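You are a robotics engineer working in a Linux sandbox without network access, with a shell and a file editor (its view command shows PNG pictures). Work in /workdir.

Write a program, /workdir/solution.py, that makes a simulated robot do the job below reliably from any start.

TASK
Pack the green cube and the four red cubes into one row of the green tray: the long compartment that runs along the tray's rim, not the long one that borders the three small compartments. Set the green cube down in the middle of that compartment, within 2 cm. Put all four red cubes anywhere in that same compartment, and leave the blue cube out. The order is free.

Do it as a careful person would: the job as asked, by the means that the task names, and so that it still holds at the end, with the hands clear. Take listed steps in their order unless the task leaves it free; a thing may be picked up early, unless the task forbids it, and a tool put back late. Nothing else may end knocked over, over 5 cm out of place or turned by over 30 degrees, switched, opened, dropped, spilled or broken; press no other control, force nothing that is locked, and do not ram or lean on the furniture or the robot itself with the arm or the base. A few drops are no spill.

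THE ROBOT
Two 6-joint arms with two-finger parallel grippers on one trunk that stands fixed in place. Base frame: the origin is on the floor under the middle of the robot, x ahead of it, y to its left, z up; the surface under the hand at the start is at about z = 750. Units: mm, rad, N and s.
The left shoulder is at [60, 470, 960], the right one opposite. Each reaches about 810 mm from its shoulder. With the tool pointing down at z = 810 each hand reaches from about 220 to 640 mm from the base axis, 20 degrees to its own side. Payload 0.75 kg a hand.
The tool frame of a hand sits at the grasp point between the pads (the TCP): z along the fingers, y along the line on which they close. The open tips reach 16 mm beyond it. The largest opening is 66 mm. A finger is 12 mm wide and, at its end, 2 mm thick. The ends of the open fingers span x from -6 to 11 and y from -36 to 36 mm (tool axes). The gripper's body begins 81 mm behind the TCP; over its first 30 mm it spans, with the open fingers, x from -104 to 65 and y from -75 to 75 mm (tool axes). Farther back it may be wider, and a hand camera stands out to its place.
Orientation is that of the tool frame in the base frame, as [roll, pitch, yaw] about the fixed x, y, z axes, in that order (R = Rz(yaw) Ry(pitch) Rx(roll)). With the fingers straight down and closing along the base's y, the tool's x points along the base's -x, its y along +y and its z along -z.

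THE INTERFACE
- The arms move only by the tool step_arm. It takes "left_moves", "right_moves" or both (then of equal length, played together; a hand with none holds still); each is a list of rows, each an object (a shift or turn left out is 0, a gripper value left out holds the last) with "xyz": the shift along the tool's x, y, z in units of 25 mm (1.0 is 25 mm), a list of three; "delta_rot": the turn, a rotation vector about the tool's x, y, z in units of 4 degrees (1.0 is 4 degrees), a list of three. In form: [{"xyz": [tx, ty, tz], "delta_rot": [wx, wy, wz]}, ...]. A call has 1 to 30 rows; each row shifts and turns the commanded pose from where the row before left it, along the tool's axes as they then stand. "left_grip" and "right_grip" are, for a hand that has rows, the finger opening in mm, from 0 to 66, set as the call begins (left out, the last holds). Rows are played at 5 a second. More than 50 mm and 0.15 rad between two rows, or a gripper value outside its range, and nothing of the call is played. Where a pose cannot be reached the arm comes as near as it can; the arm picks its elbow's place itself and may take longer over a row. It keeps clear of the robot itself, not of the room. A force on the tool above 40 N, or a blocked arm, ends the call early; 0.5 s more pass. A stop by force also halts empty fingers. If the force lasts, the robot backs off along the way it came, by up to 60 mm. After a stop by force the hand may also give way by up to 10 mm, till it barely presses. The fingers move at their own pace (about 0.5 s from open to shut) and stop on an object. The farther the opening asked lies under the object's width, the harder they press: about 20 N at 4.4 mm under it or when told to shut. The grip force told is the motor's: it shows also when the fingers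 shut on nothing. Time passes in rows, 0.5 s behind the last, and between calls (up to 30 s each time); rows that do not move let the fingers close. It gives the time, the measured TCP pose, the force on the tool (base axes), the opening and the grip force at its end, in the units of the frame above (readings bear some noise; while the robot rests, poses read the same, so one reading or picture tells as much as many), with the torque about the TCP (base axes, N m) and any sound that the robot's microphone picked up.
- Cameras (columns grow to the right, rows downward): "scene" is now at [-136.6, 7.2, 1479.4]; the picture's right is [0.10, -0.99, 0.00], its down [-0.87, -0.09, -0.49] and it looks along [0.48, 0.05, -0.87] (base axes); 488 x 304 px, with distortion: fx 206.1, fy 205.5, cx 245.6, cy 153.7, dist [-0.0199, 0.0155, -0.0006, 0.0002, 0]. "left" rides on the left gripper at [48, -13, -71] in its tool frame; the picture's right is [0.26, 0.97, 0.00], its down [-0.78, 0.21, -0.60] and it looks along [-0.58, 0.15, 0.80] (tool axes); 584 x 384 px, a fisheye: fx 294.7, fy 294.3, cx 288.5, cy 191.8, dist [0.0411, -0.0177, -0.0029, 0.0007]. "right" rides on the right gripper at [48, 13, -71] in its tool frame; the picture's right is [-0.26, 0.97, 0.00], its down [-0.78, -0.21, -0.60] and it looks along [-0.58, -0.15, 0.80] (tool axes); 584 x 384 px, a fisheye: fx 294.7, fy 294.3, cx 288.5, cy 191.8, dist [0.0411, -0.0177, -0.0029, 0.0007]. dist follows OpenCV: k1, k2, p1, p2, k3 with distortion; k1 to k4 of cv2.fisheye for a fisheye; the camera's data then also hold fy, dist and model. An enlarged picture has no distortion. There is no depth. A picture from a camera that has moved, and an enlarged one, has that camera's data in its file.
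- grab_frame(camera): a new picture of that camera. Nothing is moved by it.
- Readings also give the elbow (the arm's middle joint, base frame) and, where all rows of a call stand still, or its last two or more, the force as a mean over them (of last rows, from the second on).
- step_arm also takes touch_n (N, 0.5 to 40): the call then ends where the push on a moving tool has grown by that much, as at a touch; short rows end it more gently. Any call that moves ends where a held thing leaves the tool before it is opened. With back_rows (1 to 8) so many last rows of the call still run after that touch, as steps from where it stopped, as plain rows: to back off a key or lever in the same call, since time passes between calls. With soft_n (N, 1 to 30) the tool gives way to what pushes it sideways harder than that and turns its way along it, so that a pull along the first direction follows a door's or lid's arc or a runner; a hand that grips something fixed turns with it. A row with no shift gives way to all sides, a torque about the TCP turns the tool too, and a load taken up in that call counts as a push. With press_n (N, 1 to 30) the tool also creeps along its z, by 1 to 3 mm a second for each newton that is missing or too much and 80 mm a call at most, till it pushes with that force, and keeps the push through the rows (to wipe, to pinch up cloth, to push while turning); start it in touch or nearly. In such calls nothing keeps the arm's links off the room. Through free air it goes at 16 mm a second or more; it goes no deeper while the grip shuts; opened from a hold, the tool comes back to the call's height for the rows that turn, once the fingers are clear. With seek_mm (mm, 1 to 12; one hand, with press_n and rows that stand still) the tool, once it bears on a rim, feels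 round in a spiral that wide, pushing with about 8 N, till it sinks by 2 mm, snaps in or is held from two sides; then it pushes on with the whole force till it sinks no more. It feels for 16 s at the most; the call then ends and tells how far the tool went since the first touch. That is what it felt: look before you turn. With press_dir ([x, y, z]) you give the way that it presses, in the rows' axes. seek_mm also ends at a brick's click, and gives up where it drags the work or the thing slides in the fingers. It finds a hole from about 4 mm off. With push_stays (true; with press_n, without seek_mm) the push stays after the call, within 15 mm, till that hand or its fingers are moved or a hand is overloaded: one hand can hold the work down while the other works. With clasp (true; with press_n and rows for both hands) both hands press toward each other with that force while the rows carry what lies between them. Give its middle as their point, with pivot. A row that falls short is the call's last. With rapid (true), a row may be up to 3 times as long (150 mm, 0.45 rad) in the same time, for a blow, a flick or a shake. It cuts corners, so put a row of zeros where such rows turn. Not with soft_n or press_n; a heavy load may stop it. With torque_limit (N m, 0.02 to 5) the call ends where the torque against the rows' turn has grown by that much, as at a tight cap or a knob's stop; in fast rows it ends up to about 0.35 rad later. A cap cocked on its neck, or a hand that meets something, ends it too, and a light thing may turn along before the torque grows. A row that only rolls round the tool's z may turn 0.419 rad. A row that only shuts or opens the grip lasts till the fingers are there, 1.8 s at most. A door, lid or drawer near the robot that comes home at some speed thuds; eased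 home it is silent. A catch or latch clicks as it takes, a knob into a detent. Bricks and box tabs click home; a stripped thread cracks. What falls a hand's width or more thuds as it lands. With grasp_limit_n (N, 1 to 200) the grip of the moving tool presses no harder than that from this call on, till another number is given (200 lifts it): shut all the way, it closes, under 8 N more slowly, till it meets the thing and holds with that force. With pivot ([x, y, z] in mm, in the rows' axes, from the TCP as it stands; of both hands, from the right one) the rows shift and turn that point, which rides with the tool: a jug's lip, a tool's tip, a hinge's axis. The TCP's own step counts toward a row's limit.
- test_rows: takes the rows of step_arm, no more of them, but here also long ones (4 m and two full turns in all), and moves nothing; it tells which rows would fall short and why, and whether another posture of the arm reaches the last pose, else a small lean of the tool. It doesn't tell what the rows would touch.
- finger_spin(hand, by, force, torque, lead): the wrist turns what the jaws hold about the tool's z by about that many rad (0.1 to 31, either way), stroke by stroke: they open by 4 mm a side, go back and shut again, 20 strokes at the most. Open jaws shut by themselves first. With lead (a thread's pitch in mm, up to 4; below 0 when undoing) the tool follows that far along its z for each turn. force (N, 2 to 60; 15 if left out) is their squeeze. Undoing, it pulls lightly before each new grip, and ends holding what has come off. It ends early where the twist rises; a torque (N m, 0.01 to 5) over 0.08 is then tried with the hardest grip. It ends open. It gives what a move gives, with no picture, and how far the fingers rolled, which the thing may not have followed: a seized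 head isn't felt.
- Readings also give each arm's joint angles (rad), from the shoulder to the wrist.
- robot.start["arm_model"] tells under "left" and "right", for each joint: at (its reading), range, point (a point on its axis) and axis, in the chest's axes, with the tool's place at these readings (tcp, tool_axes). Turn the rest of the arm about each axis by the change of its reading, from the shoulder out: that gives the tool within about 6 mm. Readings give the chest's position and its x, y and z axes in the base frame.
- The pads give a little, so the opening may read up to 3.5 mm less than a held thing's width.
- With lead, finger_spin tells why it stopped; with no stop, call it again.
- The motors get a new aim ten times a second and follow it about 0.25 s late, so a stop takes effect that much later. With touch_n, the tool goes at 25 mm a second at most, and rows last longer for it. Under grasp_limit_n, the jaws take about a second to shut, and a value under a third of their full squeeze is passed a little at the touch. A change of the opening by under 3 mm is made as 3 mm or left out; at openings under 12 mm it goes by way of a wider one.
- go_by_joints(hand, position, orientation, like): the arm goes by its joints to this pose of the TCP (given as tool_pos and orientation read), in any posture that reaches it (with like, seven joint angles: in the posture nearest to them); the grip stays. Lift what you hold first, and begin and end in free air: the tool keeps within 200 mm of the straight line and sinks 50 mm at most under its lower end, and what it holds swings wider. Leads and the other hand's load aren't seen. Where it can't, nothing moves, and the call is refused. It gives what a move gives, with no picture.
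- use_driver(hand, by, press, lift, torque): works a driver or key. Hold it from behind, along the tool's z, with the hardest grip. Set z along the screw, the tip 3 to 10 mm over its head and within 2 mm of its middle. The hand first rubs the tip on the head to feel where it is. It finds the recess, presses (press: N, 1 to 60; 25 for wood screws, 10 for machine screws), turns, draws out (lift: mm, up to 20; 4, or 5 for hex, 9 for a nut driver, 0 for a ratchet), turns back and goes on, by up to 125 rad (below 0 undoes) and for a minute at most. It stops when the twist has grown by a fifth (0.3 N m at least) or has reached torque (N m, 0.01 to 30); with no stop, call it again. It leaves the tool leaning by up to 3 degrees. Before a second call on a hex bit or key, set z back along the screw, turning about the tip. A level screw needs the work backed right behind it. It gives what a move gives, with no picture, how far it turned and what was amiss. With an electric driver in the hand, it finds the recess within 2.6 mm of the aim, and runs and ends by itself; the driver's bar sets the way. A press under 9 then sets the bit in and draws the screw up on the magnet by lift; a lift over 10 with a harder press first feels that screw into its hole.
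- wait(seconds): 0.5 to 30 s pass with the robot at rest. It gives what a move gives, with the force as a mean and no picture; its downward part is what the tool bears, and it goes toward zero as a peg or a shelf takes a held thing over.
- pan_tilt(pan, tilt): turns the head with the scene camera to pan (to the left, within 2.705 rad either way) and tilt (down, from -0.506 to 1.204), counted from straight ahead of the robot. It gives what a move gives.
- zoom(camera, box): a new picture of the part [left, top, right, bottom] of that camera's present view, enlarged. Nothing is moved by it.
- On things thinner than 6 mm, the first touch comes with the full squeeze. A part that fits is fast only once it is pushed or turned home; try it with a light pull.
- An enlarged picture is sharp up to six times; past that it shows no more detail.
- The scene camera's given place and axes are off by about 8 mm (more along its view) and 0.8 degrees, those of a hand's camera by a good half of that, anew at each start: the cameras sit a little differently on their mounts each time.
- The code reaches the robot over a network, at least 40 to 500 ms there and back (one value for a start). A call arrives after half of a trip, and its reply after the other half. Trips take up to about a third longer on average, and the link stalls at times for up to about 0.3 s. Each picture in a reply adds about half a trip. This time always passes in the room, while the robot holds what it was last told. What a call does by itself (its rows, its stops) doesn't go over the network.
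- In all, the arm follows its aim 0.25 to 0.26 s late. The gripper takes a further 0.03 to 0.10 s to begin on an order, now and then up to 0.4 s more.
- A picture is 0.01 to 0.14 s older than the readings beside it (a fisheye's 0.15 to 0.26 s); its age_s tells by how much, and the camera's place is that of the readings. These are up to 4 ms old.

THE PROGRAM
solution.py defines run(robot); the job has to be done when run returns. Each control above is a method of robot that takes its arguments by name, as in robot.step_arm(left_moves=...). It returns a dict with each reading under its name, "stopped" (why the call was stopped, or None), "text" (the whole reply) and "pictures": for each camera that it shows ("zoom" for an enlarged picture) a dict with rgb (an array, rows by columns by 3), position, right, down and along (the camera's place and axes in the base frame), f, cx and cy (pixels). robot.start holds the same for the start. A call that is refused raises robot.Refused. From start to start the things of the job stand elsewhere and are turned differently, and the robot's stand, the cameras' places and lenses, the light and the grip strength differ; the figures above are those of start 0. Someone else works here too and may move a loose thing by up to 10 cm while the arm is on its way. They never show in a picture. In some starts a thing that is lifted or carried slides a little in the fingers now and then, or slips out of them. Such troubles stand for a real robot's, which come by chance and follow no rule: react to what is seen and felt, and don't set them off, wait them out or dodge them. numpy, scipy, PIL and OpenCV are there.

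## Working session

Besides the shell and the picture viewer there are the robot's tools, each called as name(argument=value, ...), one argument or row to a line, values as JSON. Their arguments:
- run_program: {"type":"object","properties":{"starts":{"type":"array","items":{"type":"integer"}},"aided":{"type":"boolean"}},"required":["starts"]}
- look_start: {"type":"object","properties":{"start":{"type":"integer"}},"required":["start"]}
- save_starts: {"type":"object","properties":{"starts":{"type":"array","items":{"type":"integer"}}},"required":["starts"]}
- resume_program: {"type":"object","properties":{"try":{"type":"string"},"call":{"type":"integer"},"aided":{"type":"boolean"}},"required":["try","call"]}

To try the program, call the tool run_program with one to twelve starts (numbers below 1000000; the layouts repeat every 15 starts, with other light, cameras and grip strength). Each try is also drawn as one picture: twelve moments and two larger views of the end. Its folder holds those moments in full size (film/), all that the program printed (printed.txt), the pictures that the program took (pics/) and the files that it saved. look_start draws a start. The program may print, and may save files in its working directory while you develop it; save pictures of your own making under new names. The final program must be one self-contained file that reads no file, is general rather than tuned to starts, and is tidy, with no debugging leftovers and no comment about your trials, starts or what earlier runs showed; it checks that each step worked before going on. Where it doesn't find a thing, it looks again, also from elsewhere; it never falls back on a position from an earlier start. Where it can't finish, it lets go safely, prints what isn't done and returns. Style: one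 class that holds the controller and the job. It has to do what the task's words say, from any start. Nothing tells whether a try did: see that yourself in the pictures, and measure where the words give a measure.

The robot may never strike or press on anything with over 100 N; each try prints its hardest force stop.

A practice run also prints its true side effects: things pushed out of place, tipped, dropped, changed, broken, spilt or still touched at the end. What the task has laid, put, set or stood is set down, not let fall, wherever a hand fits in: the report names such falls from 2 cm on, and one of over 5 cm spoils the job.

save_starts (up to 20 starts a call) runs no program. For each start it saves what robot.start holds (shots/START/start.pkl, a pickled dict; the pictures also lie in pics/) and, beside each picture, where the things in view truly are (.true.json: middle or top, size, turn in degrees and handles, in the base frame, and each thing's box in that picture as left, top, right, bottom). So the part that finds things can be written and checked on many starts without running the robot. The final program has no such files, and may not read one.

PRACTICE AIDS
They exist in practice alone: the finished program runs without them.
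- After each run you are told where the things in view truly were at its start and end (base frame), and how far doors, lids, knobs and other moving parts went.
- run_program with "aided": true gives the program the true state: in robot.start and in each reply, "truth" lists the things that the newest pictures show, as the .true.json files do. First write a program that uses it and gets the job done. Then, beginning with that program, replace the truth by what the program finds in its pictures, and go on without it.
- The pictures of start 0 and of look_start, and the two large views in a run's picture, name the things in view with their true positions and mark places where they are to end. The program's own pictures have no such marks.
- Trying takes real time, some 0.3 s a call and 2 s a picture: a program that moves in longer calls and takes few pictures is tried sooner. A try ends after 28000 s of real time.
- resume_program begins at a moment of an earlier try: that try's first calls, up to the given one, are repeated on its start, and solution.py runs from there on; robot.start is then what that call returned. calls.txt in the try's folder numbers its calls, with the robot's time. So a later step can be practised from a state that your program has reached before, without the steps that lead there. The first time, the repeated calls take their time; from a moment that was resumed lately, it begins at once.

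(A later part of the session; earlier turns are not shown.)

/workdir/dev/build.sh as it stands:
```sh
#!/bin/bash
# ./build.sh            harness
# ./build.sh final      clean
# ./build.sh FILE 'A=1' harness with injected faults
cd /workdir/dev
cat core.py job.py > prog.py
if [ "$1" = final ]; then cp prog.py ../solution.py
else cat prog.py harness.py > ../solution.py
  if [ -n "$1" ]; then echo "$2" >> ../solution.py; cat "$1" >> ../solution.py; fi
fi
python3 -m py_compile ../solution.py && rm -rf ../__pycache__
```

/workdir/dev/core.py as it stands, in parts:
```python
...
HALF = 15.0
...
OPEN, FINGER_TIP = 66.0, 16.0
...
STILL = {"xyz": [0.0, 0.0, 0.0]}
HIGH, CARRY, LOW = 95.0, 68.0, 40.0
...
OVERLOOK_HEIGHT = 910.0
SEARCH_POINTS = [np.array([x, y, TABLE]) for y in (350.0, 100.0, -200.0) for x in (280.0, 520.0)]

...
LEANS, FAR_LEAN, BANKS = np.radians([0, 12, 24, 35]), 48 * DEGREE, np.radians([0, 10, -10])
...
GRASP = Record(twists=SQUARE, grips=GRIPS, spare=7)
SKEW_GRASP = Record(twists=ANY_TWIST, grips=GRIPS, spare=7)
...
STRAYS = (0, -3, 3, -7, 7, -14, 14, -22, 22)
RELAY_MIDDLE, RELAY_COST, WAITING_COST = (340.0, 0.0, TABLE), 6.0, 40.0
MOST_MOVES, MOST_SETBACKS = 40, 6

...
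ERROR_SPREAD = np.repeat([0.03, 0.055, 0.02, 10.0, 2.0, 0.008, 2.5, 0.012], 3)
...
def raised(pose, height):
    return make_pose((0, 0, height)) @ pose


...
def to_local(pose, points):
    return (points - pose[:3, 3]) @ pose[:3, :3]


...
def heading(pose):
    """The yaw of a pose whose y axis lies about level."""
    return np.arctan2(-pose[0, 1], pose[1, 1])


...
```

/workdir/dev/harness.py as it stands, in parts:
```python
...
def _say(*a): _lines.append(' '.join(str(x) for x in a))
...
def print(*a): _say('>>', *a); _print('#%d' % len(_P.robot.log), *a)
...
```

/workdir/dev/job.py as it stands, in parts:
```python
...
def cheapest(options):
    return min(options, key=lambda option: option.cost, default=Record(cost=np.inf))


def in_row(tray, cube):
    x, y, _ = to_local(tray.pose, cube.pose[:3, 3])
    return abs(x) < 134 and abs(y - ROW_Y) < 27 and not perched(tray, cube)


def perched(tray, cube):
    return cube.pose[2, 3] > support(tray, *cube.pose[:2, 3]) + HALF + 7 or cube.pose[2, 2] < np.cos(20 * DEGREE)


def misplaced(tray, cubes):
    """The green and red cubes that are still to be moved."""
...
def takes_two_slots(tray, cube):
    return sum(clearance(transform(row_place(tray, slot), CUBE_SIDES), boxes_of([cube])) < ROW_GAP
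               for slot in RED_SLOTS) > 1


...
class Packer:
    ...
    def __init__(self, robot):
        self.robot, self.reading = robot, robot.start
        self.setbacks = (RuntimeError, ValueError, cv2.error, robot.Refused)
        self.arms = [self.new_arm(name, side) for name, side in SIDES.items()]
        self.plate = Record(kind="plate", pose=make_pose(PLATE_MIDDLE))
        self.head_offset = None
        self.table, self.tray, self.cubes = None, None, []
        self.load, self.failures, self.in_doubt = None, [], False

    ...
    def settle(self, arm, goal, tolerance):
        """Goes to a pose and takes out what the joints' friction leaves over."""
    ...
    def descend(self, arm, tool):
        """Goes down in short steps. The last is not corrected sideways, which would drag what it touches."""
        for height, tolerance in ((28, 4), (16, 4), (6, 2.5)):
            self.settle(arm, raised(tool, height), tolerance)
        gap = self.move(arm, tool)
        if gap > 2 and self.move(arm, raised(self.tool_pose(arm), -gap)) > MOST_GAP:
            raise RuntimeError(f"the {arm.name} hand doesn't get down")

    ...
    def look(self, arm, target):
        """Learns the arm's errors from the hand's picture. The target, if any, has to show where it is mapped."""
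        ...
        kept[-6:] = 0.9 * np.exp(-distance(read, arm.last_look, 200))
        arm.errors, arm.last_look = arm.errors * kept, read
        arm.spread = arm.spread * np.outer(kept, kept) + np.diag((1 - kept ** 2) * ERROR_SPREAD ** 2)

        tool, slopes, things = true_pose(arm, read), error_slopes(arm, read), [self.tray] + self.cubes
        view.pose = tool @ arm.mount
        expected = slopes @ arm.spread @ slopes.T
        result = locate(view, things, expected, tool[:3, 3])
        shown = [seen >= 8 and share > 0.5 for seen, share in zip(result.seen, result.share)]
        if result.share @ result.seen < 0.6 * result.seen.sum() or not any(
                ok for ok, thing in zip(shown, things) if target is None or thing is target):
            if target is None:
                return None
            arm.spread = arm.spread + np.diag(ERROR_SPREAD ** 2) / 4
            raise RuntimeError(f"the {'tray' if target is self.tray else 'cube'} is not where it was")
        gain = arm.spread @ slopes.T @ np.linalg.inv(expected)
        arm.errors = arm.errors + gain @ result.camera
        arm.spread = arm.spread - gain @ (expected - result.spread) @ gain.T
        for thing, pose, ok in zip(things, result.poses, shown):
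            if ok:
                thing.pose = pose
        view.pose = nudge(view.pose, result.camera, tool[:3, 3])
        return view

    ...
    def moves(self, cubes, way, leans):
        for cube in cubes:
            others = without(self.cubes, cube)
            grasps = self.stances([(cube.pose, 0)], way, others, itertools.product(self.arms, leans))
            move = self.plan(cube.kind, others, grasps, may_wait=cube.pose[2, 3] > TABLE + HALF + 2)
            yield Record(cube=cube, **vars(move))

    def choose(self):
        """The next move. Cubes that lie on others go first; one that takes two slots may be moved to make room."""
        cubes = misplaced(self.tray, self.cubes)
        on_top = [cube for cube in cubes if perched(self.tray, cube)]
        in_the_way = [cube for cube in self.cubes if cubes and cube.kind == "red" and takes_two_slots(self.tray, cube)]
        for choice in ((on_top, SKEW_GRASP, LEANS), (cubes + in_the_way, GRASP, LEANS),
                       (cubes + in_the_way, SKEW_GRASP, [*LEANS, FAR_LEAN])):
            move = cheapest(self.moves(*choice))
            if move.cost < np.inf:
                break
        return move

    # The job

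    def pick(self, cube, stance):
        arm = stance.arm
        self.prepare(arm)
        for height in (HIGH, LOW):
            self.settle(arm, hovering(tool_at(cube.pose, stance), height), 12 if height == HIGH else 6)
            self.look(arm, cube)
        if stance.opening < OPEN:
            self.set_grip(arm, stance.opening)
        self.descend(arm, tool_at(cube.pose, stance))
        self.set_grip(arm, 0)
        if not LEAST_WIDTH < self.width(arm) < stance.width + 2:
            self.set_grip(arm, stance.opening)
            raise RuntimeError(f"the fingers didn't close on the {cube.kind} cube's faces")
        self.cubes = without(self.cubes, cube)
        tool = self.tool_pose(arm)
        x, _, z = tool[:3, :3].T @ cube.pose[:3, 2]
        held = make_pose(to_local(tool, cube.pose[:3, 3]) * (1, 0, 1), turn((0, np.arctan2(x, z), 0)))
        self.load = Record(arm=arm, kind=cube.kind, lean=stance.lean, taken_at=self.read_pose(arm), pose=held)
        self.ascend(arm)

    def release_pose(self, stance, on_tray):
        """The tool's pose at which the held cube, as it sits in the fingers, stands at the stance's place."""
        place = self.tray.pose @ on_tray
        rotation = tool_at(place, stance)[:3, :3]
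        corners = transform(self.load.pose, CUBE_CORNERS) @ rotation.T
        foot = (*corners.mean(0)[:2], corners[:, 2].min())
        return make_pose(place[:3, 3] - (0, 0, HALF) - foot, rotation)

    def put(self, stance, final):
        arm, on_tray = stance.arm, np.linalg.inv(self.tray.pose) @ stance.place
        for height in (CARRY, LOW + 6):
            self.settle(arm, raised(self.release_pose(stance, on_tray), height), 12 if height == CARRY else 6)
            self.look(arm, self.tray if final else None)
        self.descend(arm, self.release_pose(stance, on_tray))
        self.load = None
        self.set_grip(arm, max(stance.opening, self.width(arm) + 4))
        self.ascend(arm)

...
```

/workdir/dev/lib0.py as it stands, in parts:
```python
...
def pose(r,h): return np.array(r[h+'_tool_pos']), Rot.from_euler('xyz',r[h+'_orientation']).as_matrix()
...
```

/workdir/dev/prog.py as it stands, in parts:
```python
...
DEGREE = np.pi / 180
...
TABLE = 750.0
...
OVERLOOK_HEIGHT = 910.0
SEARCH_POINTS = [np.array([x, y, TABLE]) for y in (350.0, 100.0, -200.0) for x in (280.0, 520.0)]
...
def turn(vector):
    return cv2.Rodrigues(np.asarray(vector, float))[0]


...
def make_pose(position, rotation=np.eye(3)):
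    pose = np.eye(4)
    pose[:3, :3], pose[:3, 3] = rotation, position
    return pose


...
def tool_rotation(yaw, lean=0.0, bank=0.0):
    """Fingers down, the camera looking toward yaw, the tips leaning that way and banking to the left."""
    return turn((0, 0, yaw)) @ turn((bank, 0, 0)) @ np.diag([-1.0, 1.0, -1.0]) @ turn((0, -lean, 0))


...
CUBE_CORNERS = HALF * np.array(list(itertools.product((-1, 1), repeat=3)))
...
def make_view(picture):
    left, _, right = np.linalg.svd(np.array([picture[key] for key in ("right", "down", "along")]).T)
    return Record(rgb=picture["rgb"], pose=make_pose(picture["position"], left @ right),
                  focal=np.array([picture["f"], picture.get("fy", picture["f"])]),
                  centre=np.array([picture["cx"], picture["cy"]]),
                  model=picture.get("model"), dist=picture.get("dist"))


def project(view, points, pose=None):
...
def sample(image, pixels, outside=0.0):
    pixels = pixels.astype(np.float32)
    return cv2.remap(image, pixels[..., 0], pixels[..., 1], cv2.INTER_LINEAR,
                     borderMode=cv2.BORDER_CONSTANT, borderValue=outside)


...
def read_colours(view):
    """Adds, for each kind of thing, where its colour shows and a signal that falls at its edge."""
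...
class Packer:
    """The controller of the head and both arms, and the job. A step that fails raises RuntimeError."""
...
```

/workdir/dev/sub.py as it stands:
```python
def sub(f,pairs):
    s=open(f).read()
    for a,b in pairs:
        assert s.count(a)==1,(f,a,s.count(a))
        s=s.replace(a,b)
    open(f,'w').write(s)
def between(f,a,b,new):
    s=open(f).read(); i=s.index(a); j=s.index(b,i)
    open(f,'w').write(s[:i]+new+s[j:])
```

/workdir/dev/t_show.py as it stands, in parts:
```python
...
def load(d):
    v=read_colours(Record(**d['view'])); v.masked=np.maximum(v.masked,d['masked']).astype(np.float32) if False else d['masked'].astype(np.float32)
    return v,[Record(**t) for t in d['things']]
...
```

View /tmp/p.png

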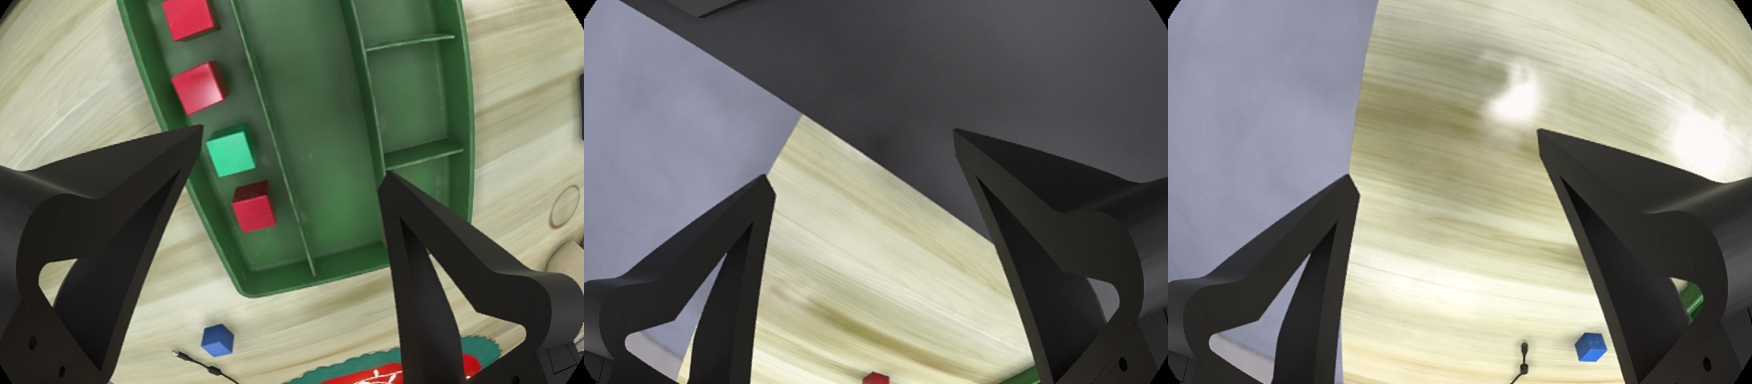

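```bash
cd /workdir/dev && cat t_cover.py | head -30; cat > t_cover2.py <<'EOF'
import pickle,numpy as np,cv2
exec(open('prog.py').read())
st,log=pickle.load(open('../runs/024_start7/log.pkl','rb'))
class R: start=st; Refused=Exception
P=Packer(R)
masks={}
for arm,call in zip(P.arms,(436,445)):
    v=read_colours(make_view(log[call-1][2]['pictures'][arm.name])); masks[arm.name]=v
def cover(points):
    xs,ys=np.meshgrid(np.arange(220,660,20.),np.arange(-220,520,20.),indexing='ij')
    ok=np.zeros(xs.size,int)
    for point in points:
        arm=min(P.arms,key=lambda a:np.linalg.norm(point-a.shoulder))
        x,y,_=point-arm.shoulder
        reach,yaw=np.clip(np.hypot(x,y)-140,200,470),np.arctan2(y,x)
        position=arm.shoulder+turn((0,0,yaw))@(reach,0,OVERLOOK_HEIGHT-arm.shoulder[2])
        v=masks[arm.name]; v.pose=make_pose(position,tool_rotation(yaw,-10*DEGREE))@arm.told_mount
        good=np.ones(xs.size,bool)
        for c in CUBE_CORNERS*1.15:
            p=np.column_stack([xs.ravel(),ys.ravel(),np.full(xs.size,765.)])+c
            good&=(sample(v.masked,project(v,p)[None],1.0)[0]<0.3)&(np.abs(p[:,:2]-point[:2]).max(1)<200)
        ok+=good
    ok=ok.reshape(xs.shape); print(len(points),(ok>0).mean())
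    for r in ok[::-1,::-1]: print(''.join(str(min(k,9)) if k else '.' for k in r))
cover(SEARCH_POINTS)
cover([np.array([x,y,TABLE]) for y in (400.,250.,100.,-50.,-200.) for x in (280.,520.)])
cover([np.array([x,y,TABLE]) for y in (400.,250.,100.,-50.,-200.) for x in (300.,450.,600.)])
EOF
python3 t_cover2.py
```

```text
from prog import *
import pickle,sys
P=Packer(Record(Refused=KeyError,start=pickle.load(open(f'../shots/0/start.pkl','rb'))))
P.tray=on_table('tray',upright(2000,2000,750,0),1,1)
holds=[(a,l) for a in P.arms for l in [*LEANS,FAR_LEAN]]
ys=range(-200,201,50)
print('    '+' '.join('%5d'%y for y in ys))
for x in (690,660,630,600,570,210):
    row=[]
    for y in ys:
        c=[cheapest(P.stances([(upright(x,y,765,yaw*DEGREE),0)],SKEW_GRASP,[],holds)).cost for yaw in range(0,90,15)]
        n=sum(np.isfinite(c)); row.append('%5.0f'%max(c) if n==6 else '  %d/6'%n if n else '    .')
    print(x,' '.join(row))
6 0.8378378378378378
111111111111111.111111111122221111111
.1111111111111..111111111112221111111
.111111111111..1111111111111221111111
.111111111111..1111111111111111111111
..1111111111...1111111111111..1111111
..1111111111...111111111111....111111
...11111111....1111111111.......11111
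...1111111.....111111111.........1111
...1111111.1.111111111............111
...122222112222221122111111..11111122
...1222221122222211111111111111111112
1111222211122222211111111122211111111
1111122211122222112111111122221111111
1111122212122332221111111122221111112
1111122222222211222222111133332222222
1111122222232111212222222133332222222
1....1111112....111111111122221111111
11...1111111.1.1111111111111221111111
1111111111.11111111111111111111111111
111111111..11111111111111111....11111
1111111111.1111111111111..........111
111111111..111111111.................
10 0.9631449631449631
1111111222211111222333222233332221111
1111111222211111222332222223332222111
1111111222111112222322222222332222111
1111111222111112222222222222222222111
1111111221111112221122222222112222111
1111111221111112211111222221111222111
1111111111111112111111112111111122111
111111111111111211111111.111111112111
.111111.11121221111111.....1111111222
.222222122344322222333222221232222233
.222333222343222222233222222222222223
.222332222332222222233222233322222222
1222332222334332223333222233333222222
1122333334332332232333222233332322222
1122333333333332344555222244554433222
1122222222343332334555333355554432222
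..111111.1121111222332222233332221112
1.11211..1121212222222222222332222222
1111212.11122222221222222222222222222
1111222111122222111112222222111122222
111122222223332111111111..11111111222
11112222222322211111..........1111111
15 0.9606879606879607
1111111221111122221122222222111222221
2222222443333233333335444454333333332
2222222333332233333444344444443323332
2222222333332232333444333344443323332
1222222233322232333444322344443332332
1222222233322222333443222224443332232
1222323233222122333432222222443332222
1222332333232223333222222222243332222
3333444344466444442345444443233444334
3333444455564444423335444443332344344
3333444445575555444455334355544345454
2333434345565664454555322255554344555
.222222123233322233443222233443322233
.222333223233222233433222233333322223
.122332232232222332333222233332332222
.122333222242232333332222233333332222
1122332222342433332222222222332333222
1122333233344443332222222222233332333
2222323333344443233333222233333333333
11112221111222111111111...11111111222
11112222222332211111..........1111112
11112222222222211...............11111
```

```bash
cd /workdir/dev && python3 - <<'EOF'
from sub import *
sub('core.py',[('SEARCH_POINTS = [np.array([x, y, TABLE]) for y in (350.0, 100.0, -200.0) for x in (280.0, 520.0)]',
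 'SEARCH_POINTS = [np.array([x, y, TABLE]) for y in range(400, -201, -150) for x in (280, 520)]')])
between('job.py','        shown = [seen >= 8 and share > 0.5','        gain = arm.spread','''        shown = (result.seen >= 8) & (result.share > 0.5)
        agrees = shown.any() and result.share @ result.seen > 0.6 * result.seen.sum()
        if target is None:
            if not agrees and (result.share[shown] > 0.9).sum() < 2:
                return None
        elif not agrees or not any(thing is target for thing in itertools.compress(things, shown)):
            arm.spread = arm.spread + np.diag(ERROR_SPREAD ** 2) / 4
            raise RuntimeError(f"the {'tray' if target is self.tray else 'cube'} is not where it was")
''')
EOF
grep -n "def look" -A38 job.py; ./build.sh fault_misc.py "$(cat /tmp/keys.txt)"
```

```text
414:    def look(self, arm, target):
415-        """Learns the arm's errors from the hand's picture. The target, if any, has to show where it is mapped."""
416-        view = self.hand_view(arm)
417-        read = view.pose @ np.linalg.inv(arm.told_mount)
418-        if self.load:
419-            self.find_load(arm, view)
420-
421-        # The last six errors are those that no model explains; they fade as the hand moves on.
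422-        kept = np.ones(len(ERROR_SPREAD))
423-        kept[-6:] = 0.9 * np.exp(-distance(read, arm.last_look, 200))
424-        arm.errors, arm.last_look = arm.errors * kept, read
425-        arm.spread = arm.spread * np.outer(kept, kept) + np.diag((1 - kept ** 2) * ERROR_SPREAD ** 2)
426-
427-        tool, slopes, things = true_pose(arm, read), error_slopes(arm, read), [self.tray] + self.cubes
428-        view.pose = tool @ arm.mount
429-        expected = slopes @ arm.spread @ slopes.T
430-        result = locate(view, things, expected, tool[:3, 3])
431-        shown = (result.seen >= 8) & (result.share > 0.5)
432-        agrees = shown.any() and result.share @ result.seen > 0.6 * result.seen.sum()
433-        if target is None:
434-            if not agrees and (result.share[shown] > 0.9).sum() < 2:
435-                return None
436-        elif not agrees or not any(thing is target for thing in itertools.compress(things, shown)):
437-            arm.spread = arm.spread + np.diag(ERROR_SPREAD ** 2) / 4
438-            raise RuntimeError(f"the {'tray' if target is self.tray else 'cube'} is not where it was")
439-        gain = arm.spread @ slopes.T @ np.linalg.inv(expected)
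440-        arm.errors = arm.errors + gain @ result.camera
441-        arm.spread = arm.spread - gain @ (expected - result.spread) @ gain.T
442-        for thing, pose, ok in zip(things, result.poses, shown):
443-            if ok:
444-                thing.pose = pose
445-        view.pose = nudge(view.pose, result.camera, tool[:3, 3])
446-        return view
447-
448-    # Planning
449-
450-    def stances(self, places, way, others, holds):
451-        """For each hold, a pair of arm and lean, the cheapest stance at any of the places."""
452-        boxes, found = boxes_of([self.tray, self.plate] + others), []
```

run_program(
  starts=[3,7],
  aided=true,
)

```text
start 3: the program ran to its end; ended at 407 s after 305 calls; force stops 0; side effects: none; picture: runs/025_start3/film.png
truly, at the start (base frame, mm): cube middle [239.0, 62.0, 765.0], turned 110.0 degrees; tray's long outer compartment top [515.0, 413.0, 754.0], turned -12.0 degrees; cube middle [476.0, 107.0, 765.0], turned -96.0 degrees; cube middle [474.0, 68.0, 765.0], turned -90.0 degrees; cube middle [474.0, 29.0, 765.0], turned -88.0 degrees; cube middle [476.0, -10.0, 765.0], turned -87.0 degrees; compartment tray middle [498.0, 338.0, 767.0], turned -12.0 degrees; read key middle [558.0, 562.0, 776.0], slid to -0.0 (shut 0.0, open 2.0); cube middle [620.0, 57.0, 765.0], turned -90.0 degrees; colour reader middle [580.0, 580.0, 765.0], turned -90.0 degrees; barrel plug middle [700.0, -118.0, 755.0], turned 108.0 degrees
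truly, at the end (base frame, mm): cube middle [512.0, 412.0, 769.0], turned 168.0 degrees; tray's long outer compartment top [515.0, 413.0, 754.0], turned -13.0 degrees; cube middle [565.0, 405.0, 769.0], turned 77.0 degrees; cube middle [461.0, 420.0, 769.0], turned -103.0 degrees; cube middle [412.0, 437.0, 769.0], turned -102.0 degrees; cube middle [617.0, 389.0, 769.0], turned 76.0 degrees; read key middle [558.0, 562.0, 776.0], slid to -0.0 (shut 0.0, open 2.0); compartment tray middle [498.0, 338.0, 767.0], turned -13.0 degrees; colour reader middle [580.0, 580.0, 765.0], turned -90.0 degrees; sorting board middle [510.0, 810.0, 758.0], turned -90.0 degrees
truly, parts that move: read key slides from 0 (shut) to 2 (open) mm: -0 at the start, -0 to -0 on the way, -0 at the end; turntable key slides from 0 (shut) to 2 (open) mm: -0 at the start, -0 to -0 on the way, -0 at the end; turntable plate turns from 0 (shut) to 360 (open) degrees: 0 at the start, 0 to 0 on the way, 0 at the end
#19 Setback: the cube is not where it was
#115 Setback: the cube is not where it was
#129 Setback: the cube is not where it was
#234 Setback: the cube is not where it was
#247 Setback: the cube is not where it was
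#305 Done: the green cube is in the middle of the row, with the four red ones beside it.

start 7: the program ran to its end; ended at 655 s after 506 calls; force stops 0; side effects: none; picture: runs/025_start7/film.png
truly, at the start (base frame, mm): cube middle [294.0, -41.0, 765.0], turned 48.0 degrees; tray's long outer compartment top [410.0, 122.0, 754.0], turned 170.0 degrees; cube middle [479.0, 19.0, 765.0], turned -96.0 degrees; cube middle [477.0, -19.0, 765.0], turned -90.0 degrees; cube middle [477.0, -58.0, 765.0], turned -88.0 degrees; cube middle [480.0, -97.0, 765.0], turned -87.0 degrees; compartment tray middle [424.0, 198.0, 767.0], turned 170.0 degrees
truly, at the end (base frame, mm): cube middle [412.0, 122.0, 769.0], turned -11.0 degrees; tray's long outer compartment top [410.0, 122.0, 754.0], turned 170.0 degrees; cube middle [465.0, 114.0, 769.0], turned -102.0 degrees; cube middle [515.0, 102.0, 769.0], turned -101.0 degrees; cube middle [307.0, 142.0, 769.0], turned -100.0 degrees; cube middle [361.0, 132.0, 769.0], turned -10.0 degrees; read key middle [508.0, 562.0, 776.0], slid to -0.0 (shut 0.0, open 2.0); colour reader middle [530.0, 580.0, 765.0], turned -90.0 degrees; compartment tray middle [424.0, 198.0, 767.0], turned 170.0 degrees; sorting board middle [460.0, 810.0, 758.0], turned -90.0 degrees
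truly, parts that move: read key slides from 0 (shut) to 2 (open) mm: -0 at the start, -0 to -0 on the way, -0 at the end; turntable key slides from 0 (shut) to 2 (open) mm: -0 at the start, -0 to -0 on the way, -0 at the end
#506 Done: the green cube is in the middle of the row, with the four red ones beside it.
```

```bash
cd /workdir/dev && cp core.py core_v6.py && cp job.py job_v6.py && cat fault_drop.py && ./build.sh fault_drop.py 'SEED, MOST_DROPS = 5, 3'
```

```text
# ---- injected faults: drops over walls and cubes
_rng = None
_drops = [0]
_put3 = Packer.put
def _put_drop(p, s, final):
    global _rng
    if _rng is None: _rng = np.random.default_rng(int(abs(p.robot.start['left_tool_pos'][0]) * 1000) + SEED)
    if final and _drops[0] < MOST_DROPS and _rng.random() < 0.75:
        _drops[0] += 1
        arm = s.arm
        on_tray = np.linalg.inv(p.tray.pose) @ s.place
        inrow = [c for c in p.cubes if in_row(p.tray, c) and np.linalg.norm(c.pose[:3, 3] - s.place[:3, 3]) < 120]
        kind = _rng.choice(['divider', 'rim', 'cube'] if inrow else ['divider', 'rim'], p=[.35, .25, .4] if inrow else [.6, .4])
        if kind == 'cube':
            on_tray[:2, 3] = to_local(p.tray.pose, inrow[_rng.integers(len(inrow))].pose[:3, 3])[:2] + _rng.uniform(-1, 1, 2) * (22, 14)
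        else:
            on_tray[:2, 3] = on_tray[0, 3] + _rng.uniform(-25, 25), (42.5 if kind == 'divider' else 115) + _rng.uniform(-13, 13)
        on_tray[:3, :3] = turn((0, 0, _rng.uniform(-0.5, 0.5))) @ on_tray[:3, :3]
        p.settle(arm, raised(p.release_pose(s, np.linalg.inv(p.tray.pose) @ s.place), CARRY), 12)
        p.look(arm, None)
        p.move(arm, raised(p.release_pose(s, on_tray), CARRY - 4))
        _say('>> FAULT drop', kind, on_tray[:2, 3])
        p.robot.step_arm(**{arm.name + '_moves': [STILL] * 4, arm.name + '_grip': 40})
        p.robot.step_arm(**{arm.name + '_moves': [STILL] * 3, arm.name + '_grip': 0})
    return _put3(p, s, final)
Packer.put = _put_drop
```

run_program(
  starts=[1,2,6,8,9,13],
  aided=true,
)

```text
start 1: the program ran to its end; ended at 525 s after 421 calls; force stops 0; side effects: cube was let fall 4 cm into its place; cube was let fall 3 cm into its place; picture: runs/026_start1/film.png
truly, at the start (base frame, mm): cube middle [320.0, -79.0, 765.0], turned 162.0 degrees; tray's long outer compartment top [447.0, 270.0, 754.0], turned 27.0 degrees; cube middle [386.0, -31.0, 765.0], turned -96.0 degrees; cube middle [385.0, -69.0, 765.0], turned -90.0 degrees; cube middle [384.0, -108.0, 765.0], turned -88.0 degrees; cube middle [387.0, -147.0, 765.0], turned -87.0 degrees; compartment tray middle [482.0, 202.0, 767.0], turned 27.0 degrees; cube middle [531.0, -80.0, 765.0], turned -90.0 degrees
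truly, at the end (base frame, mm): cube middle [438.0, 266.0, 769.0], turned -66.0 degrees; tray's long outer compartment top [447.0, 270.0, 754.0], turned 27.0 degrees; cube middle [339.0, 228.0, 769.0], turned -62.0 degrees; cube middle [538.0, 317.0, 769.0], turned 27.0 degrees; cube middle [402.0, 247.0, 769.0], turned 27.0 degrees; cube middle [476.0, 274.0, 769.0], turned -142.0 degrees; read key middle [558.0, 512.0, 776.0], slid to -0.0 (shut 0.0, open 2.0); colour reader middle [580.0, 530.0, 765.0], turned -90.0 degrees; sorting board middle [510.0, 760.0, 758.0], turned -90.0 degrees; compartment tray middle [482.0, 202.0, 767.0], turned 27.0 degrees
truly, parts that move: read key slides from 0 (shut) to 2 (open) mm: -0 at the start, -0 to -0 on the way, -0 at the end; turntable key slides from 0 (shut) to 2 (open) mm: -0 at the start, -0 to -0 on the way, -0 at the end; turntable plate turns from 0 (shut) to 360 (open) degrees: 0 at the start, 0 to 0 on the way, 0 at the end
#37 Setback: the cube has left the fingers
#81 Setback: the cube has left the fingers
#241 Setback: the cube has left the fingers
#421 Done: the green cube is in the middle of the row, with the four red ones beside it.

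start 2: the program ran to its end; ended at 619 s after 426 calls; force stops 0; side effects: cube was let fall 4 cm into its place; picture: runs/026_start2/film.png
truly, at the start (base frame, mm): cube middle [260.0, -216.0, 765.0], turned -71.0 degrees; tray's long outer compartment top [381.0, 128.0, 754.0], turned 89.0 degrees; cube middle [476.0, -161.0, 765.0], turned -96.0 degrees; cube middle [474.0, -199.0, 765.0], turned -90.0 degrees; cube middle [474.0, -239.0, 765.0], turned -88.0 degrees; cube middle [476.0, -277.0, 765.0], turned -87.0 degrees; compartment tray middle [458.0, 126.0, 767.0], turned 89.0 degrees; cube middle [620.0, -211.0, 765.0], turned -90.0 degrees; barrel plug middle [700.0, -118.0, 755.0], turned 108.0 degrees
truly, at the end (base frame, mm): cube middle [382.0, 127.0, 769.0], turned -2.0 degrees; tray's long outer compartment top [382.0, 128.0, 754.0], turned 89.0 degrees; cube middle [380.0, 77.0, 769.0], turned 1.0 degrees; cube middle [376.0, 178.0, 769.0], turned 179.0 degrees; cube middle [382.0, 230.0, 769.0], turned 1.0 degrees; cube middle [384.0, 10.0, 769.0], turned -137.0 degrees; read key middle [558.0, 562.0, 776.0], slid to -0.0 (shut 0.0, open 2.0); colour reader middle [580.0, 580.0, 765.0], turned -90.0 degrees; sorting board middle [510.0, 810.0, 758.0], turned -90.0 degrees
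truly, parts that move: read key slides from 0 (shut) to 2 (open) mm: -0 at the start, -0 to -0 on the way, -0 at the end
#35 Setback: the cube has left the fingers
#79 Setback: the cube has left the fingers
#158 Setback: the cube has left the fingers
#426 Done: the green cube is in the middle of the row, with the four red ones beside it.

start 6: the program ran to its end; ended at 353 s after 272 calls; force stops 0; side effects: none; picture: runs/026_start6/film.png
truly, at the start (base frame, mm): cube middle [256.0, 37.0, 765.0], turned 147.0 degrees; tray's long outer compartment top [525.0, -41.0, 754.0], turned 135.0 degrees; cube middle [470.0, -133.0, 765.0], turned -141.0 degrees; cube middle [441.0, -158.0, 765.0], turned -135.0 degrees; cube middle [414.0, -186.0, 765.0], turned -132.0 degrees; cube middle [387.0, -215.0, 765.0], turned -132.0 degrees; cube middle [537.0, -269.0, 765.0], turned -135.0 degrees; compartment tray middle [579.0, 13.0, 767.0], turned 135.0 degrees; barrel plug middle [411.0, -508.0, 755.0], turned 63.0 degrees; ferrite bead middle [467.0, -530.0, 756.0], turned 65.0 degrees; bauble middle [744.0, -465.0, 1032.0], turned -146.0 degrees; bauble middle [733.0, -506.0, 1110.0], turned -137.0 degrees
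truly, at the end (base frame, mm): cube middle [516.0, -40.0, 769.0], turned 38.0 degrees; tray's long outer compartment top [527.0, -39.0, 754.0], turned 136.0 degrees; cube middle [480.0, -14.0, 769.0], turned -124.0 degrees; cube middle [558.0, -90.0, 769.0], turned -55.0 degrees; cube middle [440.0, 34.0, 769.0], turned -58.0 degrees; cube middle [602.0, -115.0, 769.0], turned 135.0 degrees; barrel plug middle [411.0, -508.0, 755.0], turned 63.0 degrees; ferrite bead middle [467.0, -530.0, 756.0], turned 65.0 degrees; bauble middle [656.0, -589.0, 1032.0], turned -105.0 degrees; cube middle [537.0, -269.0, 765.0], turned -135.0 degrees; pine cone ornament middle [698.0, -571.0, 878.0], turned -114.0 degrees; bauble middle [744.0, -465.0, 1032.0], turned -146.0 degrees; bauble middle [733.0, -506.0, 1110.0], turned -137.0 degrees
truly, parts that move: read key slides from 0 (shut) to 2 (open) mm: -0 at the start, -0 to -0 on the way, -0 at the end; turntable key slides from 0 (shut) to 2 (open) mm: -0 at the start, -0 to -0 on the way, -0 at the end; turntable plate turns from 0 (shut) to 360 (open) degrees: 0 at the start, 0 to 0 on the way, 0 at the end
#116 Setback: the cube has left the fingers
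#156 Setback: the cube has left the fingers
#208 Setback: the cube has left the fingers
#272 Done: the green cube is in the middle of the row, with the four red ones beside it.

start 8: the program ran to its end; ended at 895 s after 533 calls; force stops 0; side effects: red cube was dropped, not set down; cube was let fall 5 cm into its place; picture: runs/026_start8/film.png
truly, at the start (base frame, mm): cube middle [296.0, -87.0, 765.0], turned 52.0 degrees; tray's long outer compartment top [495.0, 317.0, 754.0], turned -46.0 degrees; cube middle [476.0, -41.0, 765.0], turned -96.0 degrees; cube middle [474.0, -79.0, 765.0], turned -90.0 degrees; cube middle [474.0, -119.0, 765.0], turned -88.0 degrees; cube middle [476.0, -157.0, 765.0], turned -87.0 degrees; cube middle [620.0, -91.0, 765.0], turned -90.0 degrees; compartment tray middle [440.0, 264.0, 767.0], turned -46.0 degrees; barrel plug middle [700.0, -68.0, 755.0], turned 108.0 degrees; ferrite bead middle [754.0, -45.0, 756.0], turned 110.0 degrees
truly, at the end (base frame, mm): cube middle [495.0, 316.0, 769.0], turned -136.0 degrees; tray's long outer compartment top [495.0, 317.0, 754.0], turned -46.0 degrees; cube middle [566.0, 244.0, 769.0], turned -46.0 degrees; cube middle [530.0, 280.0, 769.0], turned -46.0 degrees; cube middle [467.0, 340.0, 769.0], turned -137.0 degrees; cube middle [421.0, 391.0, 769.0], turned 44.0 degrees; read key middle [558.0, 612.0, 776.0], slid to -0.0 (shut 0.0, open 2.0); colour reader middle [580.0, 630.0, 765.0], turned -90.0 degrees; compartment tray middle [440.0, 264.0, 767.0], turned -46.0 degrees; sorting board middle [510.0, 860.0, 758.0], turned -90.0 degrees
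truly, parts that move: read key slides from 0 (shut) to 2 (open) mm: -0 at the start, -0 to -0 on the way, -0 at the end; turntable key slides from 0 (shut) to 2 (open) mm: -0 at the start, -0 to -0 on the way, -0 at the end
#38 Setback: the cube has left the fingers
#85 Setback: the cube has left the fingers
#113 Setback: the cube is not where it was
#137 Setback: the cube is not where it was
#240 Setback: the cube is not where it was
#311 Setback: the cube has left the fingers
#533 Done: the green cube is in the middle of the row, with the four red ones beside it.

start 9: the program ran to its end; ended at 686 s after 547 calls; force stops 0; side effects: none; picture: runs/026_start9/film.png
truly, at the start (base frame, mm): cube middle [274.0, -130.0, 765.0], turned 74.0 degrees; tray's long outer compartment top [411.0, 153.0, 754.0], turned 85.0 degrees; cube middle [426.0, -110.0, 765.0], turned -96.0 degrees; cube middle [424.0, -148.0, 765.0], turned -90.0 degrees; cube middle [424.0, -187.0, 765.0], turned -88.0 degrees; cube middle [426.0, -226.0, 765.0], turned -87.0 degrees; compartment tray middle [487.0, 146.0, 767.0], turned 85.0 degrees; cube middle [570.0, -159.0, 765.0], turned -90.0 degrees
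truly, at the end (base frame, mm): cube middle [410.0, 154.0, 769.0], turned 86.0 degrees; tray's long outer compartment top [411.0, 153.0, 754.0], turned 85.0 degrees; cube middle [417.0, 255.0, 769.0], turned -5.0 degrees; cube middle [415.0, 202.0, 769.0], turned -95.0 degrees; cube middle [401.0, 52.0, 769.0], turned 85.0 degrees; cube middle [404.0, 103.0, 769.0], turned 175.0 degrees; read key middle [508.0, 562.0, 776.0], slid to -0.0 (shut 0.0, open 2.0); colour reader middle [530.0, 580.0, 765.0], turned -90.0 degrees; sorting board middle [460.0, 810.0, 758.0], turned -90.0 degrees
truly, parts that move: read key slides from 0 (shut) to 2 (open) mm: -0 at the start, -0 to -0 on the way, -0 at the end; turntable key slides from 0 (shut) to 2 (open) mm: -0 at the start, -0 to -0 on the way, -0 at the end
#75 Setback: the cube has left the fingers
#118 Setback: the cube has left the fingers
#159 Setback: the cube has left the fingers
#547 Done: the green cube is in the middle of the row, with the four red ones beside it.

start 13: the program ran to its end; ended at 544 s after 438 calls; force stops 0; side effects: red cube was dropped, not set down; cube was let fall 6 cm into its place; picture: runs/026_start13/film.png
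truly, at the start (base frame, mm): cube middle [320.0, -132.0, 765.0], turned 121.0 degrees; tray's long outer compartment top [537.0, 57.0, 754.0], turned -150.0 degrees; cube middle [476.0, -86.0, 765.0], turned -96.0 degrees; cube middle [474.0, -124.0, 765.0], turned -90.0 degrees; cube middle [474.0, -163.0, 765.0], turned -88.0 degrees; cube middle [476.0, -202.0, 765.0], turned -87.0 degrees; compartment tray middle [499.0, 124.0, 767.0], turned -150.0 degrees; cube middle [620.0, -135.0, 765.0], turned -90.0 degrees; barrel plug middle [700.0, -118.0, 755.0], turned 108.0 degrees
truly, at the end (base frame, mm): cube middle [542.0, 54.0, 769.0], turned 120.0 degrees; tray's long outer compartment top [537.0, 57.0, 754.0], turned -150.0 degrees; cube middle [631.0, 102.0, 769.0], turned -60.0 degrees; cube middle [586.0, 80.0, 769.0], turned -150.0 degrees; cube middle [447.0, 4.0, 769.0], turned -150.0 degrees; cube middle [499.0, 21.0, 769.0], turned -60.0 degrees; read key middle [558.0, 562.0, 776.0], slid to -0.0 (shut 0.0, open 2.0); colour reader middle [580.0, 580.0, 765.0], turned -90.0 degrees; sorting board middle [510.0, 810.0, 758.0], turned -90.0 degrees
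truly, parts that move: read key slides from 0 (shut) to 2 (open) mm: -0 at the start, -0 to -0 on the way, -0 at the end; turntable key slides from 0 (shut) to 2 (open) mm: -0 at the start, -0 to -0 on the way, -0 at the end
#35 Setback: the cube has left the fingers
#118 Setback: the cube has left the fingers
#204 Setback: the cube has left the fingers
#438 Done: the green cube is in the middle of the row, with the four red ones beside it.
```

```bash
cd /workdir/dev && grep -n "seats\|falls\|fallen" job_v4.py core_v4.py; grep -l "" ../runs/019_*/printed.txt | head; grep -v "mv#\|load" ../runs/019_start13/trace.txt | cut -c1-210 | sed -n '/SURVEY#4[0-9][0-9]/,$p' | head -70
```

```text
job_v4.py:184:        self.load, self.seats, self.falls = None, [], 0
job_v4.py:209:            self.load, self.in_doubt, self.falls = None, True, self.falls + 1
job_v4.py:466:    def seats_apart_from(self, cube):
job_v4.py:468:        return [seat for seat in self.seats if np.linalg.norm(to_local(self.tray.pose, cube.pose[:3, 3]) - seat) > 15]
job_v4.py:481:        fallen = [cube for cube in self.cubes if self.falls and cube.kind != "blue" and in_row(self.tray, cube)
job_v4.py:482:                  and len(self.seats_apart_from(cube)) == len(self.seats)]
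job_v4.py:483:        for choice in ((on_top, SKEW_GRASP, LEANS), (cubes + fallen, GRASP, LEANS), (cubes, SKEW_GRASP, [*LEANS, FAR_LEAN])):
job_v4.py:505:        self.seats = self.seats_apart_from(cube)
job_v4.py:506:        if self.falls and in_row(self.tray, cube):
job_v4.py:507:            self.falls -= 1
job_v4.py:529:        self.seats.append(on_tray[:3, 3])
core_v4.py:244:    """Adds, for each kind of thing, where its colour shows and a signal that falls at its edge."""
../runs/019_start1/printed.txt
../runs/019_start13/printed.txt
../runs/019_start2/printed.txt
../runs/019_start6/printed.txt
../runs/019_start8/printed.txt
../runs/019_start9/printed.txt
SURVEY#428 t=550 tray [498.1 128.8] -149.8 gT[-2.6 71.3] rT[-100.4   83.6] rT[102.   75.2] rT[48. 66.] rT[-49.7  82.9] b[ 620.1 -130.5]
  PICK red left@[489.8  47.6] hd-97 lean24 bank10 d527 op66.0/0 w35 c17.7
    grip#429 66.0 -> 65.8 0.1 [299.5 519.9 970.4]
      fit#433 tray [ 1.2  1.2 -0.6] [-0.   0.2 -0. ] t72/72 g29/29 r26/28 r34/34 r23/30 r24/34 b20/20
      fit#435 tray [ 0.6 -0.2  0.4] [ 0.1  0.1 -0. ] t48/48 g23/29 r10/10 r23/23 r23/28 r28/38 b0/0
>> Setback: the left hand stays 13 mm off its goal
SURVEY#455 t=581 tray [491.7 139.5] -151.7 gT[-2.7 72.1] rT[-100.6   84.2] rT[47.8 67. ] rT[101.9  76.2] rT[-49.9  83.6] b[ 620.  -130.5]
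  PICK red left@[481.3  57.9] hd-9 lean24 bank0 d522 op38/0 w30 c16.7
      fit#459 tray [ 0.1  0.2 -0.5] [-0.   0.1 -0.1] t119/119 g31/36 r28/31 r34/34 r19/19 r11/17 b9/9
      fit#461 tray [-0.  -0.2 -0.5] [ 0.1 -0.  -0.1] t80/81 g23/34 r27/29 r34/34 r20/20 r11/12 b0/0
    grip#462 38 -> 37.8 0.2 [476.2  56.5 818.9]
>> Setback: something holds the left hand up
    grip#483 66.0 -> 65.8 0.0 [298.6 519.4 968. ]
      fit#487 tray [-0.3  0.5  0.7] [-0.1  0.2  0. ] t137/137 g30/32 r38/38 r26/30 r0/0 r33/40 b42/42
      fit#489 tray [ 0.8 -0.1  0.6] [-0.   0.2 -0. ] t144/144 g27/28 r0/0 r25/29 r25/33 r20/20 b11/11
SURVEY#492 t=628 tray [487.5 146.7] -152.8 gT[-3.3 72.2] rT[-101.1   84.2] rT[47.7 67.6] rT[101.5  76.3] rT[-50.   83.4] b[ 620.9 -130.9]
  PICK red left@[476.   64.8] hd-103 lean24 bank10 d511 op66.0/0 w35 c19.0
      fit#496 tray [ 0.9  0.6 -0.1] [-0.   0.2  0. ] t72/72 g30/30 r21/25 r23/31 r34/35 r20/30 b12/12
      fit#498 tray [ 0.5 -0.  -0.3] [ 0.1  0.1 -0. ] t48/48 g25/30 r8/8 r24/29 r24/24 r25/35 b0/0
>> Setback: the left hand stays 12 mm off its goal
      fit#522 tray [-0.   0.3  0.5] [-0.1  0.1 -0. ] t138/138 g30/32 r38/38 r26/31 r0/0 r34/39 b42/42
      fit#524 tray [ 0.9 -0.2  0.3] [-0.1  0.2  0. ] t141/141 g26/28 r6/6 r26/29 r26/33 r21/21 b0/0
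SURVEY#527 t=669 tray [481.5 157.9] -154.8 gT[-3.4 72.8] rT[-101.1   84.6] rT[47.6 68. ] rT[101.4  76.8] rT[-50.4  84. ] b[ 620.5 -130.8]
  PICK red left@[467.3  76.1] hd-15 lean24 bank0 d494 op56/0 w30 c16.6
      fit#531 tray [-0.3  0.2 -0.7] [-0.   0.1 -0.2] t116/116 g34/37 r30/31 r35/35 r17/17 r12/17 b0/0
      fit#533 tray [ 0.3 -0.1 -0.1] [ 0.  -0.1  0.1] t82/82 g25/33 r17/18 r36/36 r20/20 r11/12 b0/0
    grip#534 56 -> 55.8 0.1 [461.9  76.2 817.4]
>> Setback: the left hand stays 10 mm off its goal
    grip#552 66.0 -> 65.8 0.0 [295.9 523.3 968.3]
      fit#556 tray [0.2 0.3 0.2] [-0.1  0.   0. ] t137/137 g31/33 r38/38 r27/31 r0/0 r35/38 b42/42
      fit#558 tray [ 0.5 -0.2  0.6] [-0.1  0.2 -0. ] t142/142 g28/29 r6/6 r27/31 r27/34 r25/25 b1/2
SURVEY#561 t=711 tray [475.7 165.2] -155.6 gT[-3.9 73.5] rT[-101.4   85.1] rT[47.2 68.7] rT[101.1  77.7] rT[-50.7  84.8] b[ 620.5 -130.9]
  PICK red left@[461.1  83.2] hd-105 lean12 bank0 d538 op43/0 w30 c18.9
      fit#565 tray [0.5 0.9 0.3] [0.  0.2 0.1] t65/65 g40/40 r38/42 r33/38 r40/42 r31/42 b1/1
      fit#567 tray [ 0.6 -0.3  0.2] [-0.1 -0.1 -0.1] t49/49 g35/37 r11/11 r24/24 r26/29 r28/38 b9/9
    grip#568 43 -> 42.8 0.0 [462.7  81.2 817.7]
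    grip#576 0 -> 28.8 32.8 [461.7  83.7 778.5]
  PUT final left@[458.5  80. ] hd-66 lean12 bank0 d517 op38/0 w30 c4.9
      fit#582 red [-0.7  0.1  0.6] [0.1 0.6 0.7] r33/38
      fit#582 tray [ 2.8 -2.7  0.1] [-0.1  0.2  0.3] t64/64 g42/42 r27/34 r33/38 r25/25 b42/42
      fit#586 red [ 0.  -0.  -0.1] [ 0.3 -0.   0.2] r33/39
      fit#586 tray [ 0.3 -0.4  0. ] [-0.1 -0.   0.1] t62/63 g42/42 r29/33 r33/39 r24/24 b42/42
    grip#591 38 -> 37.8 0.1 [458.7  80.7 778.5]
SURVEY#602 t=755 tray [473.9 168.1] -156.2 gT[-3.3 73.7] rT[-101.1   85.4] rT[50.5 70.3] rT[101.6  77.6] rT[-50.5  85.1] b[ 620.1 -130.6]
>> Done: the green cube is in the middle of the row, with the four red ones beside it.
```

```bash
cd /workdir/dev && python3 - <<'EOF'
from sub import *
between('job.py','    def choose(self):','    # The job\n','''    def fallen(self):
        """The green and red cubes that lie in the row where no hand has been."""
        return [cube for cube in self.cubes if cube.kind != "blue" and in_row(self.tray, cube) and all(
            np.linalg.norm(to_local(self.tray.pose, cube.pose[:3, 3]) - seat) > HALF for seat in self.seats)]

    def choose(self):
        """The next move. Cubes that lie on others go first, and a fallen one is set down anew if there is room."""
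        cubes = misplaced(self.tray, self.cubes)
        on_top = [cube for cube in cubes if perched(self.tray, cube)]
        if cubes:
            cubes += [cube for cube in self.cubes if cube.kind == "red" and takes_two_slots(self.tray, cube)]
        for *choice, limit in ((on_top, SKEW_GRASP, LEANS, np.inf), (self.fallen(), GRASP, LEANS, ROOMY_COST),
                               (cubes, GRASP, LEANS, np.inf), (cubes, SKEW_GRASP, [*LEANS, FAR_LEAN], np.inf)):
            move = cheapest(self.moves(*choice))
            if move.cost < limit:
                break
        return move

''')
sub('job.py',[('self.load, self.failures, self.in_doubt = None, [], False','self.load, self.seats, self.failures, self.in_doubt = None, [], [], False'),
('''            self.look(arm, cube)
        if stance.opening < OPEN:''','''            self.look(arm, cube)
        self.seats.append(to_local(self.tray.pose, cube.pose[:3, 3]))
        if stance.opening < OPEN:'''),
('''        self.descend(arm, self.release_pose(stance, on_tray))
        self.load = None
''','''        self.descend(arm, self.release_pose(stance, on_tray))
        self.load = None
        self.seats.append(on_tray[:3, 3])
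''')])
sub('core.py',[('RELAY_MIDDLE, RELAY_COST, WAITING_COST = (340.0, 0.0, TABLE), 6.0, 40.0\n','RELAY_MIDDLE = (340.0, 0.0, TABLE)\nRELAY_COST, ROOMY_COST, WAITING_COST = 6.0, 15.0, 40.0\n')])
EOF
awk 'length>120{print FILENAME": "FNR}' core.py job.py
cat > fault_row.py <<'EOF'

# ---- injected faults: drops straight into the row
_rng = None
_drops = [0]
_put3 = Packer.put
def _put_drop(p, s, final):
    global _rng
    if _rng is None: _rng = np.random.default_rng(int(abs(p.robot.start['left_tool_pos'][0]) * 1000) + SEED)
    if final and _drops[0] < MOST_DROPS and _rng.random() < 0.5:
        _drops[0] += 1
        arm = s.arm
        on_tray = np.linalg.inv(p.tray.pose) @ s.place
        on_tray[:2, 3] += _rng.uniform(-1, 1, 2) * (15, 14)
        on_tray[:3, :3] = turn((0, 0, _rng.uniform(-0.3, 0.3))) @ on_tray[:3, :3]
        p.settle(arm, raised(p.release_pose(s, np.linalg.inv(p.tray.pose) @ s.place), CARRY), 12)
        p.look(arm, None)
        p.move(arm, raised(p.release_pose(s, on_tray), CARRY - 4))
        _say('>> FAULT drop', on_tray[:2, 3])
        p.robot.step_arm(**{arm.name + '_moves': [STILL] * 4, arm.name + '_grip': 40})
        p.robot.step_arm(**{arm.name + '_moves': [STILL] * 3, arm.name + '_grip': 0})
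    return _put3(p, s, final)
Packer.put = _put_drop
_choose5 = Packer.choose
def _choose6(p):
    for c in p.fallen(): _say('>> FALLEN', c.kind, to_local(p.tray.pose, c.pose[:3, 3]), '%.0f' % ((heading(c.pose) - heading(p.tray.pose)) / DEGREE % 90), 'cost %.1f' % cheapest(p.moves([c], GRASP, LEANS)).cost)
    return _choose5(p)
Packer.choose = _choose6
EOF
./build.sh fault_row.py 'SEED, MOST_DROPS = 1, 3'
```

```text
(no output)
```

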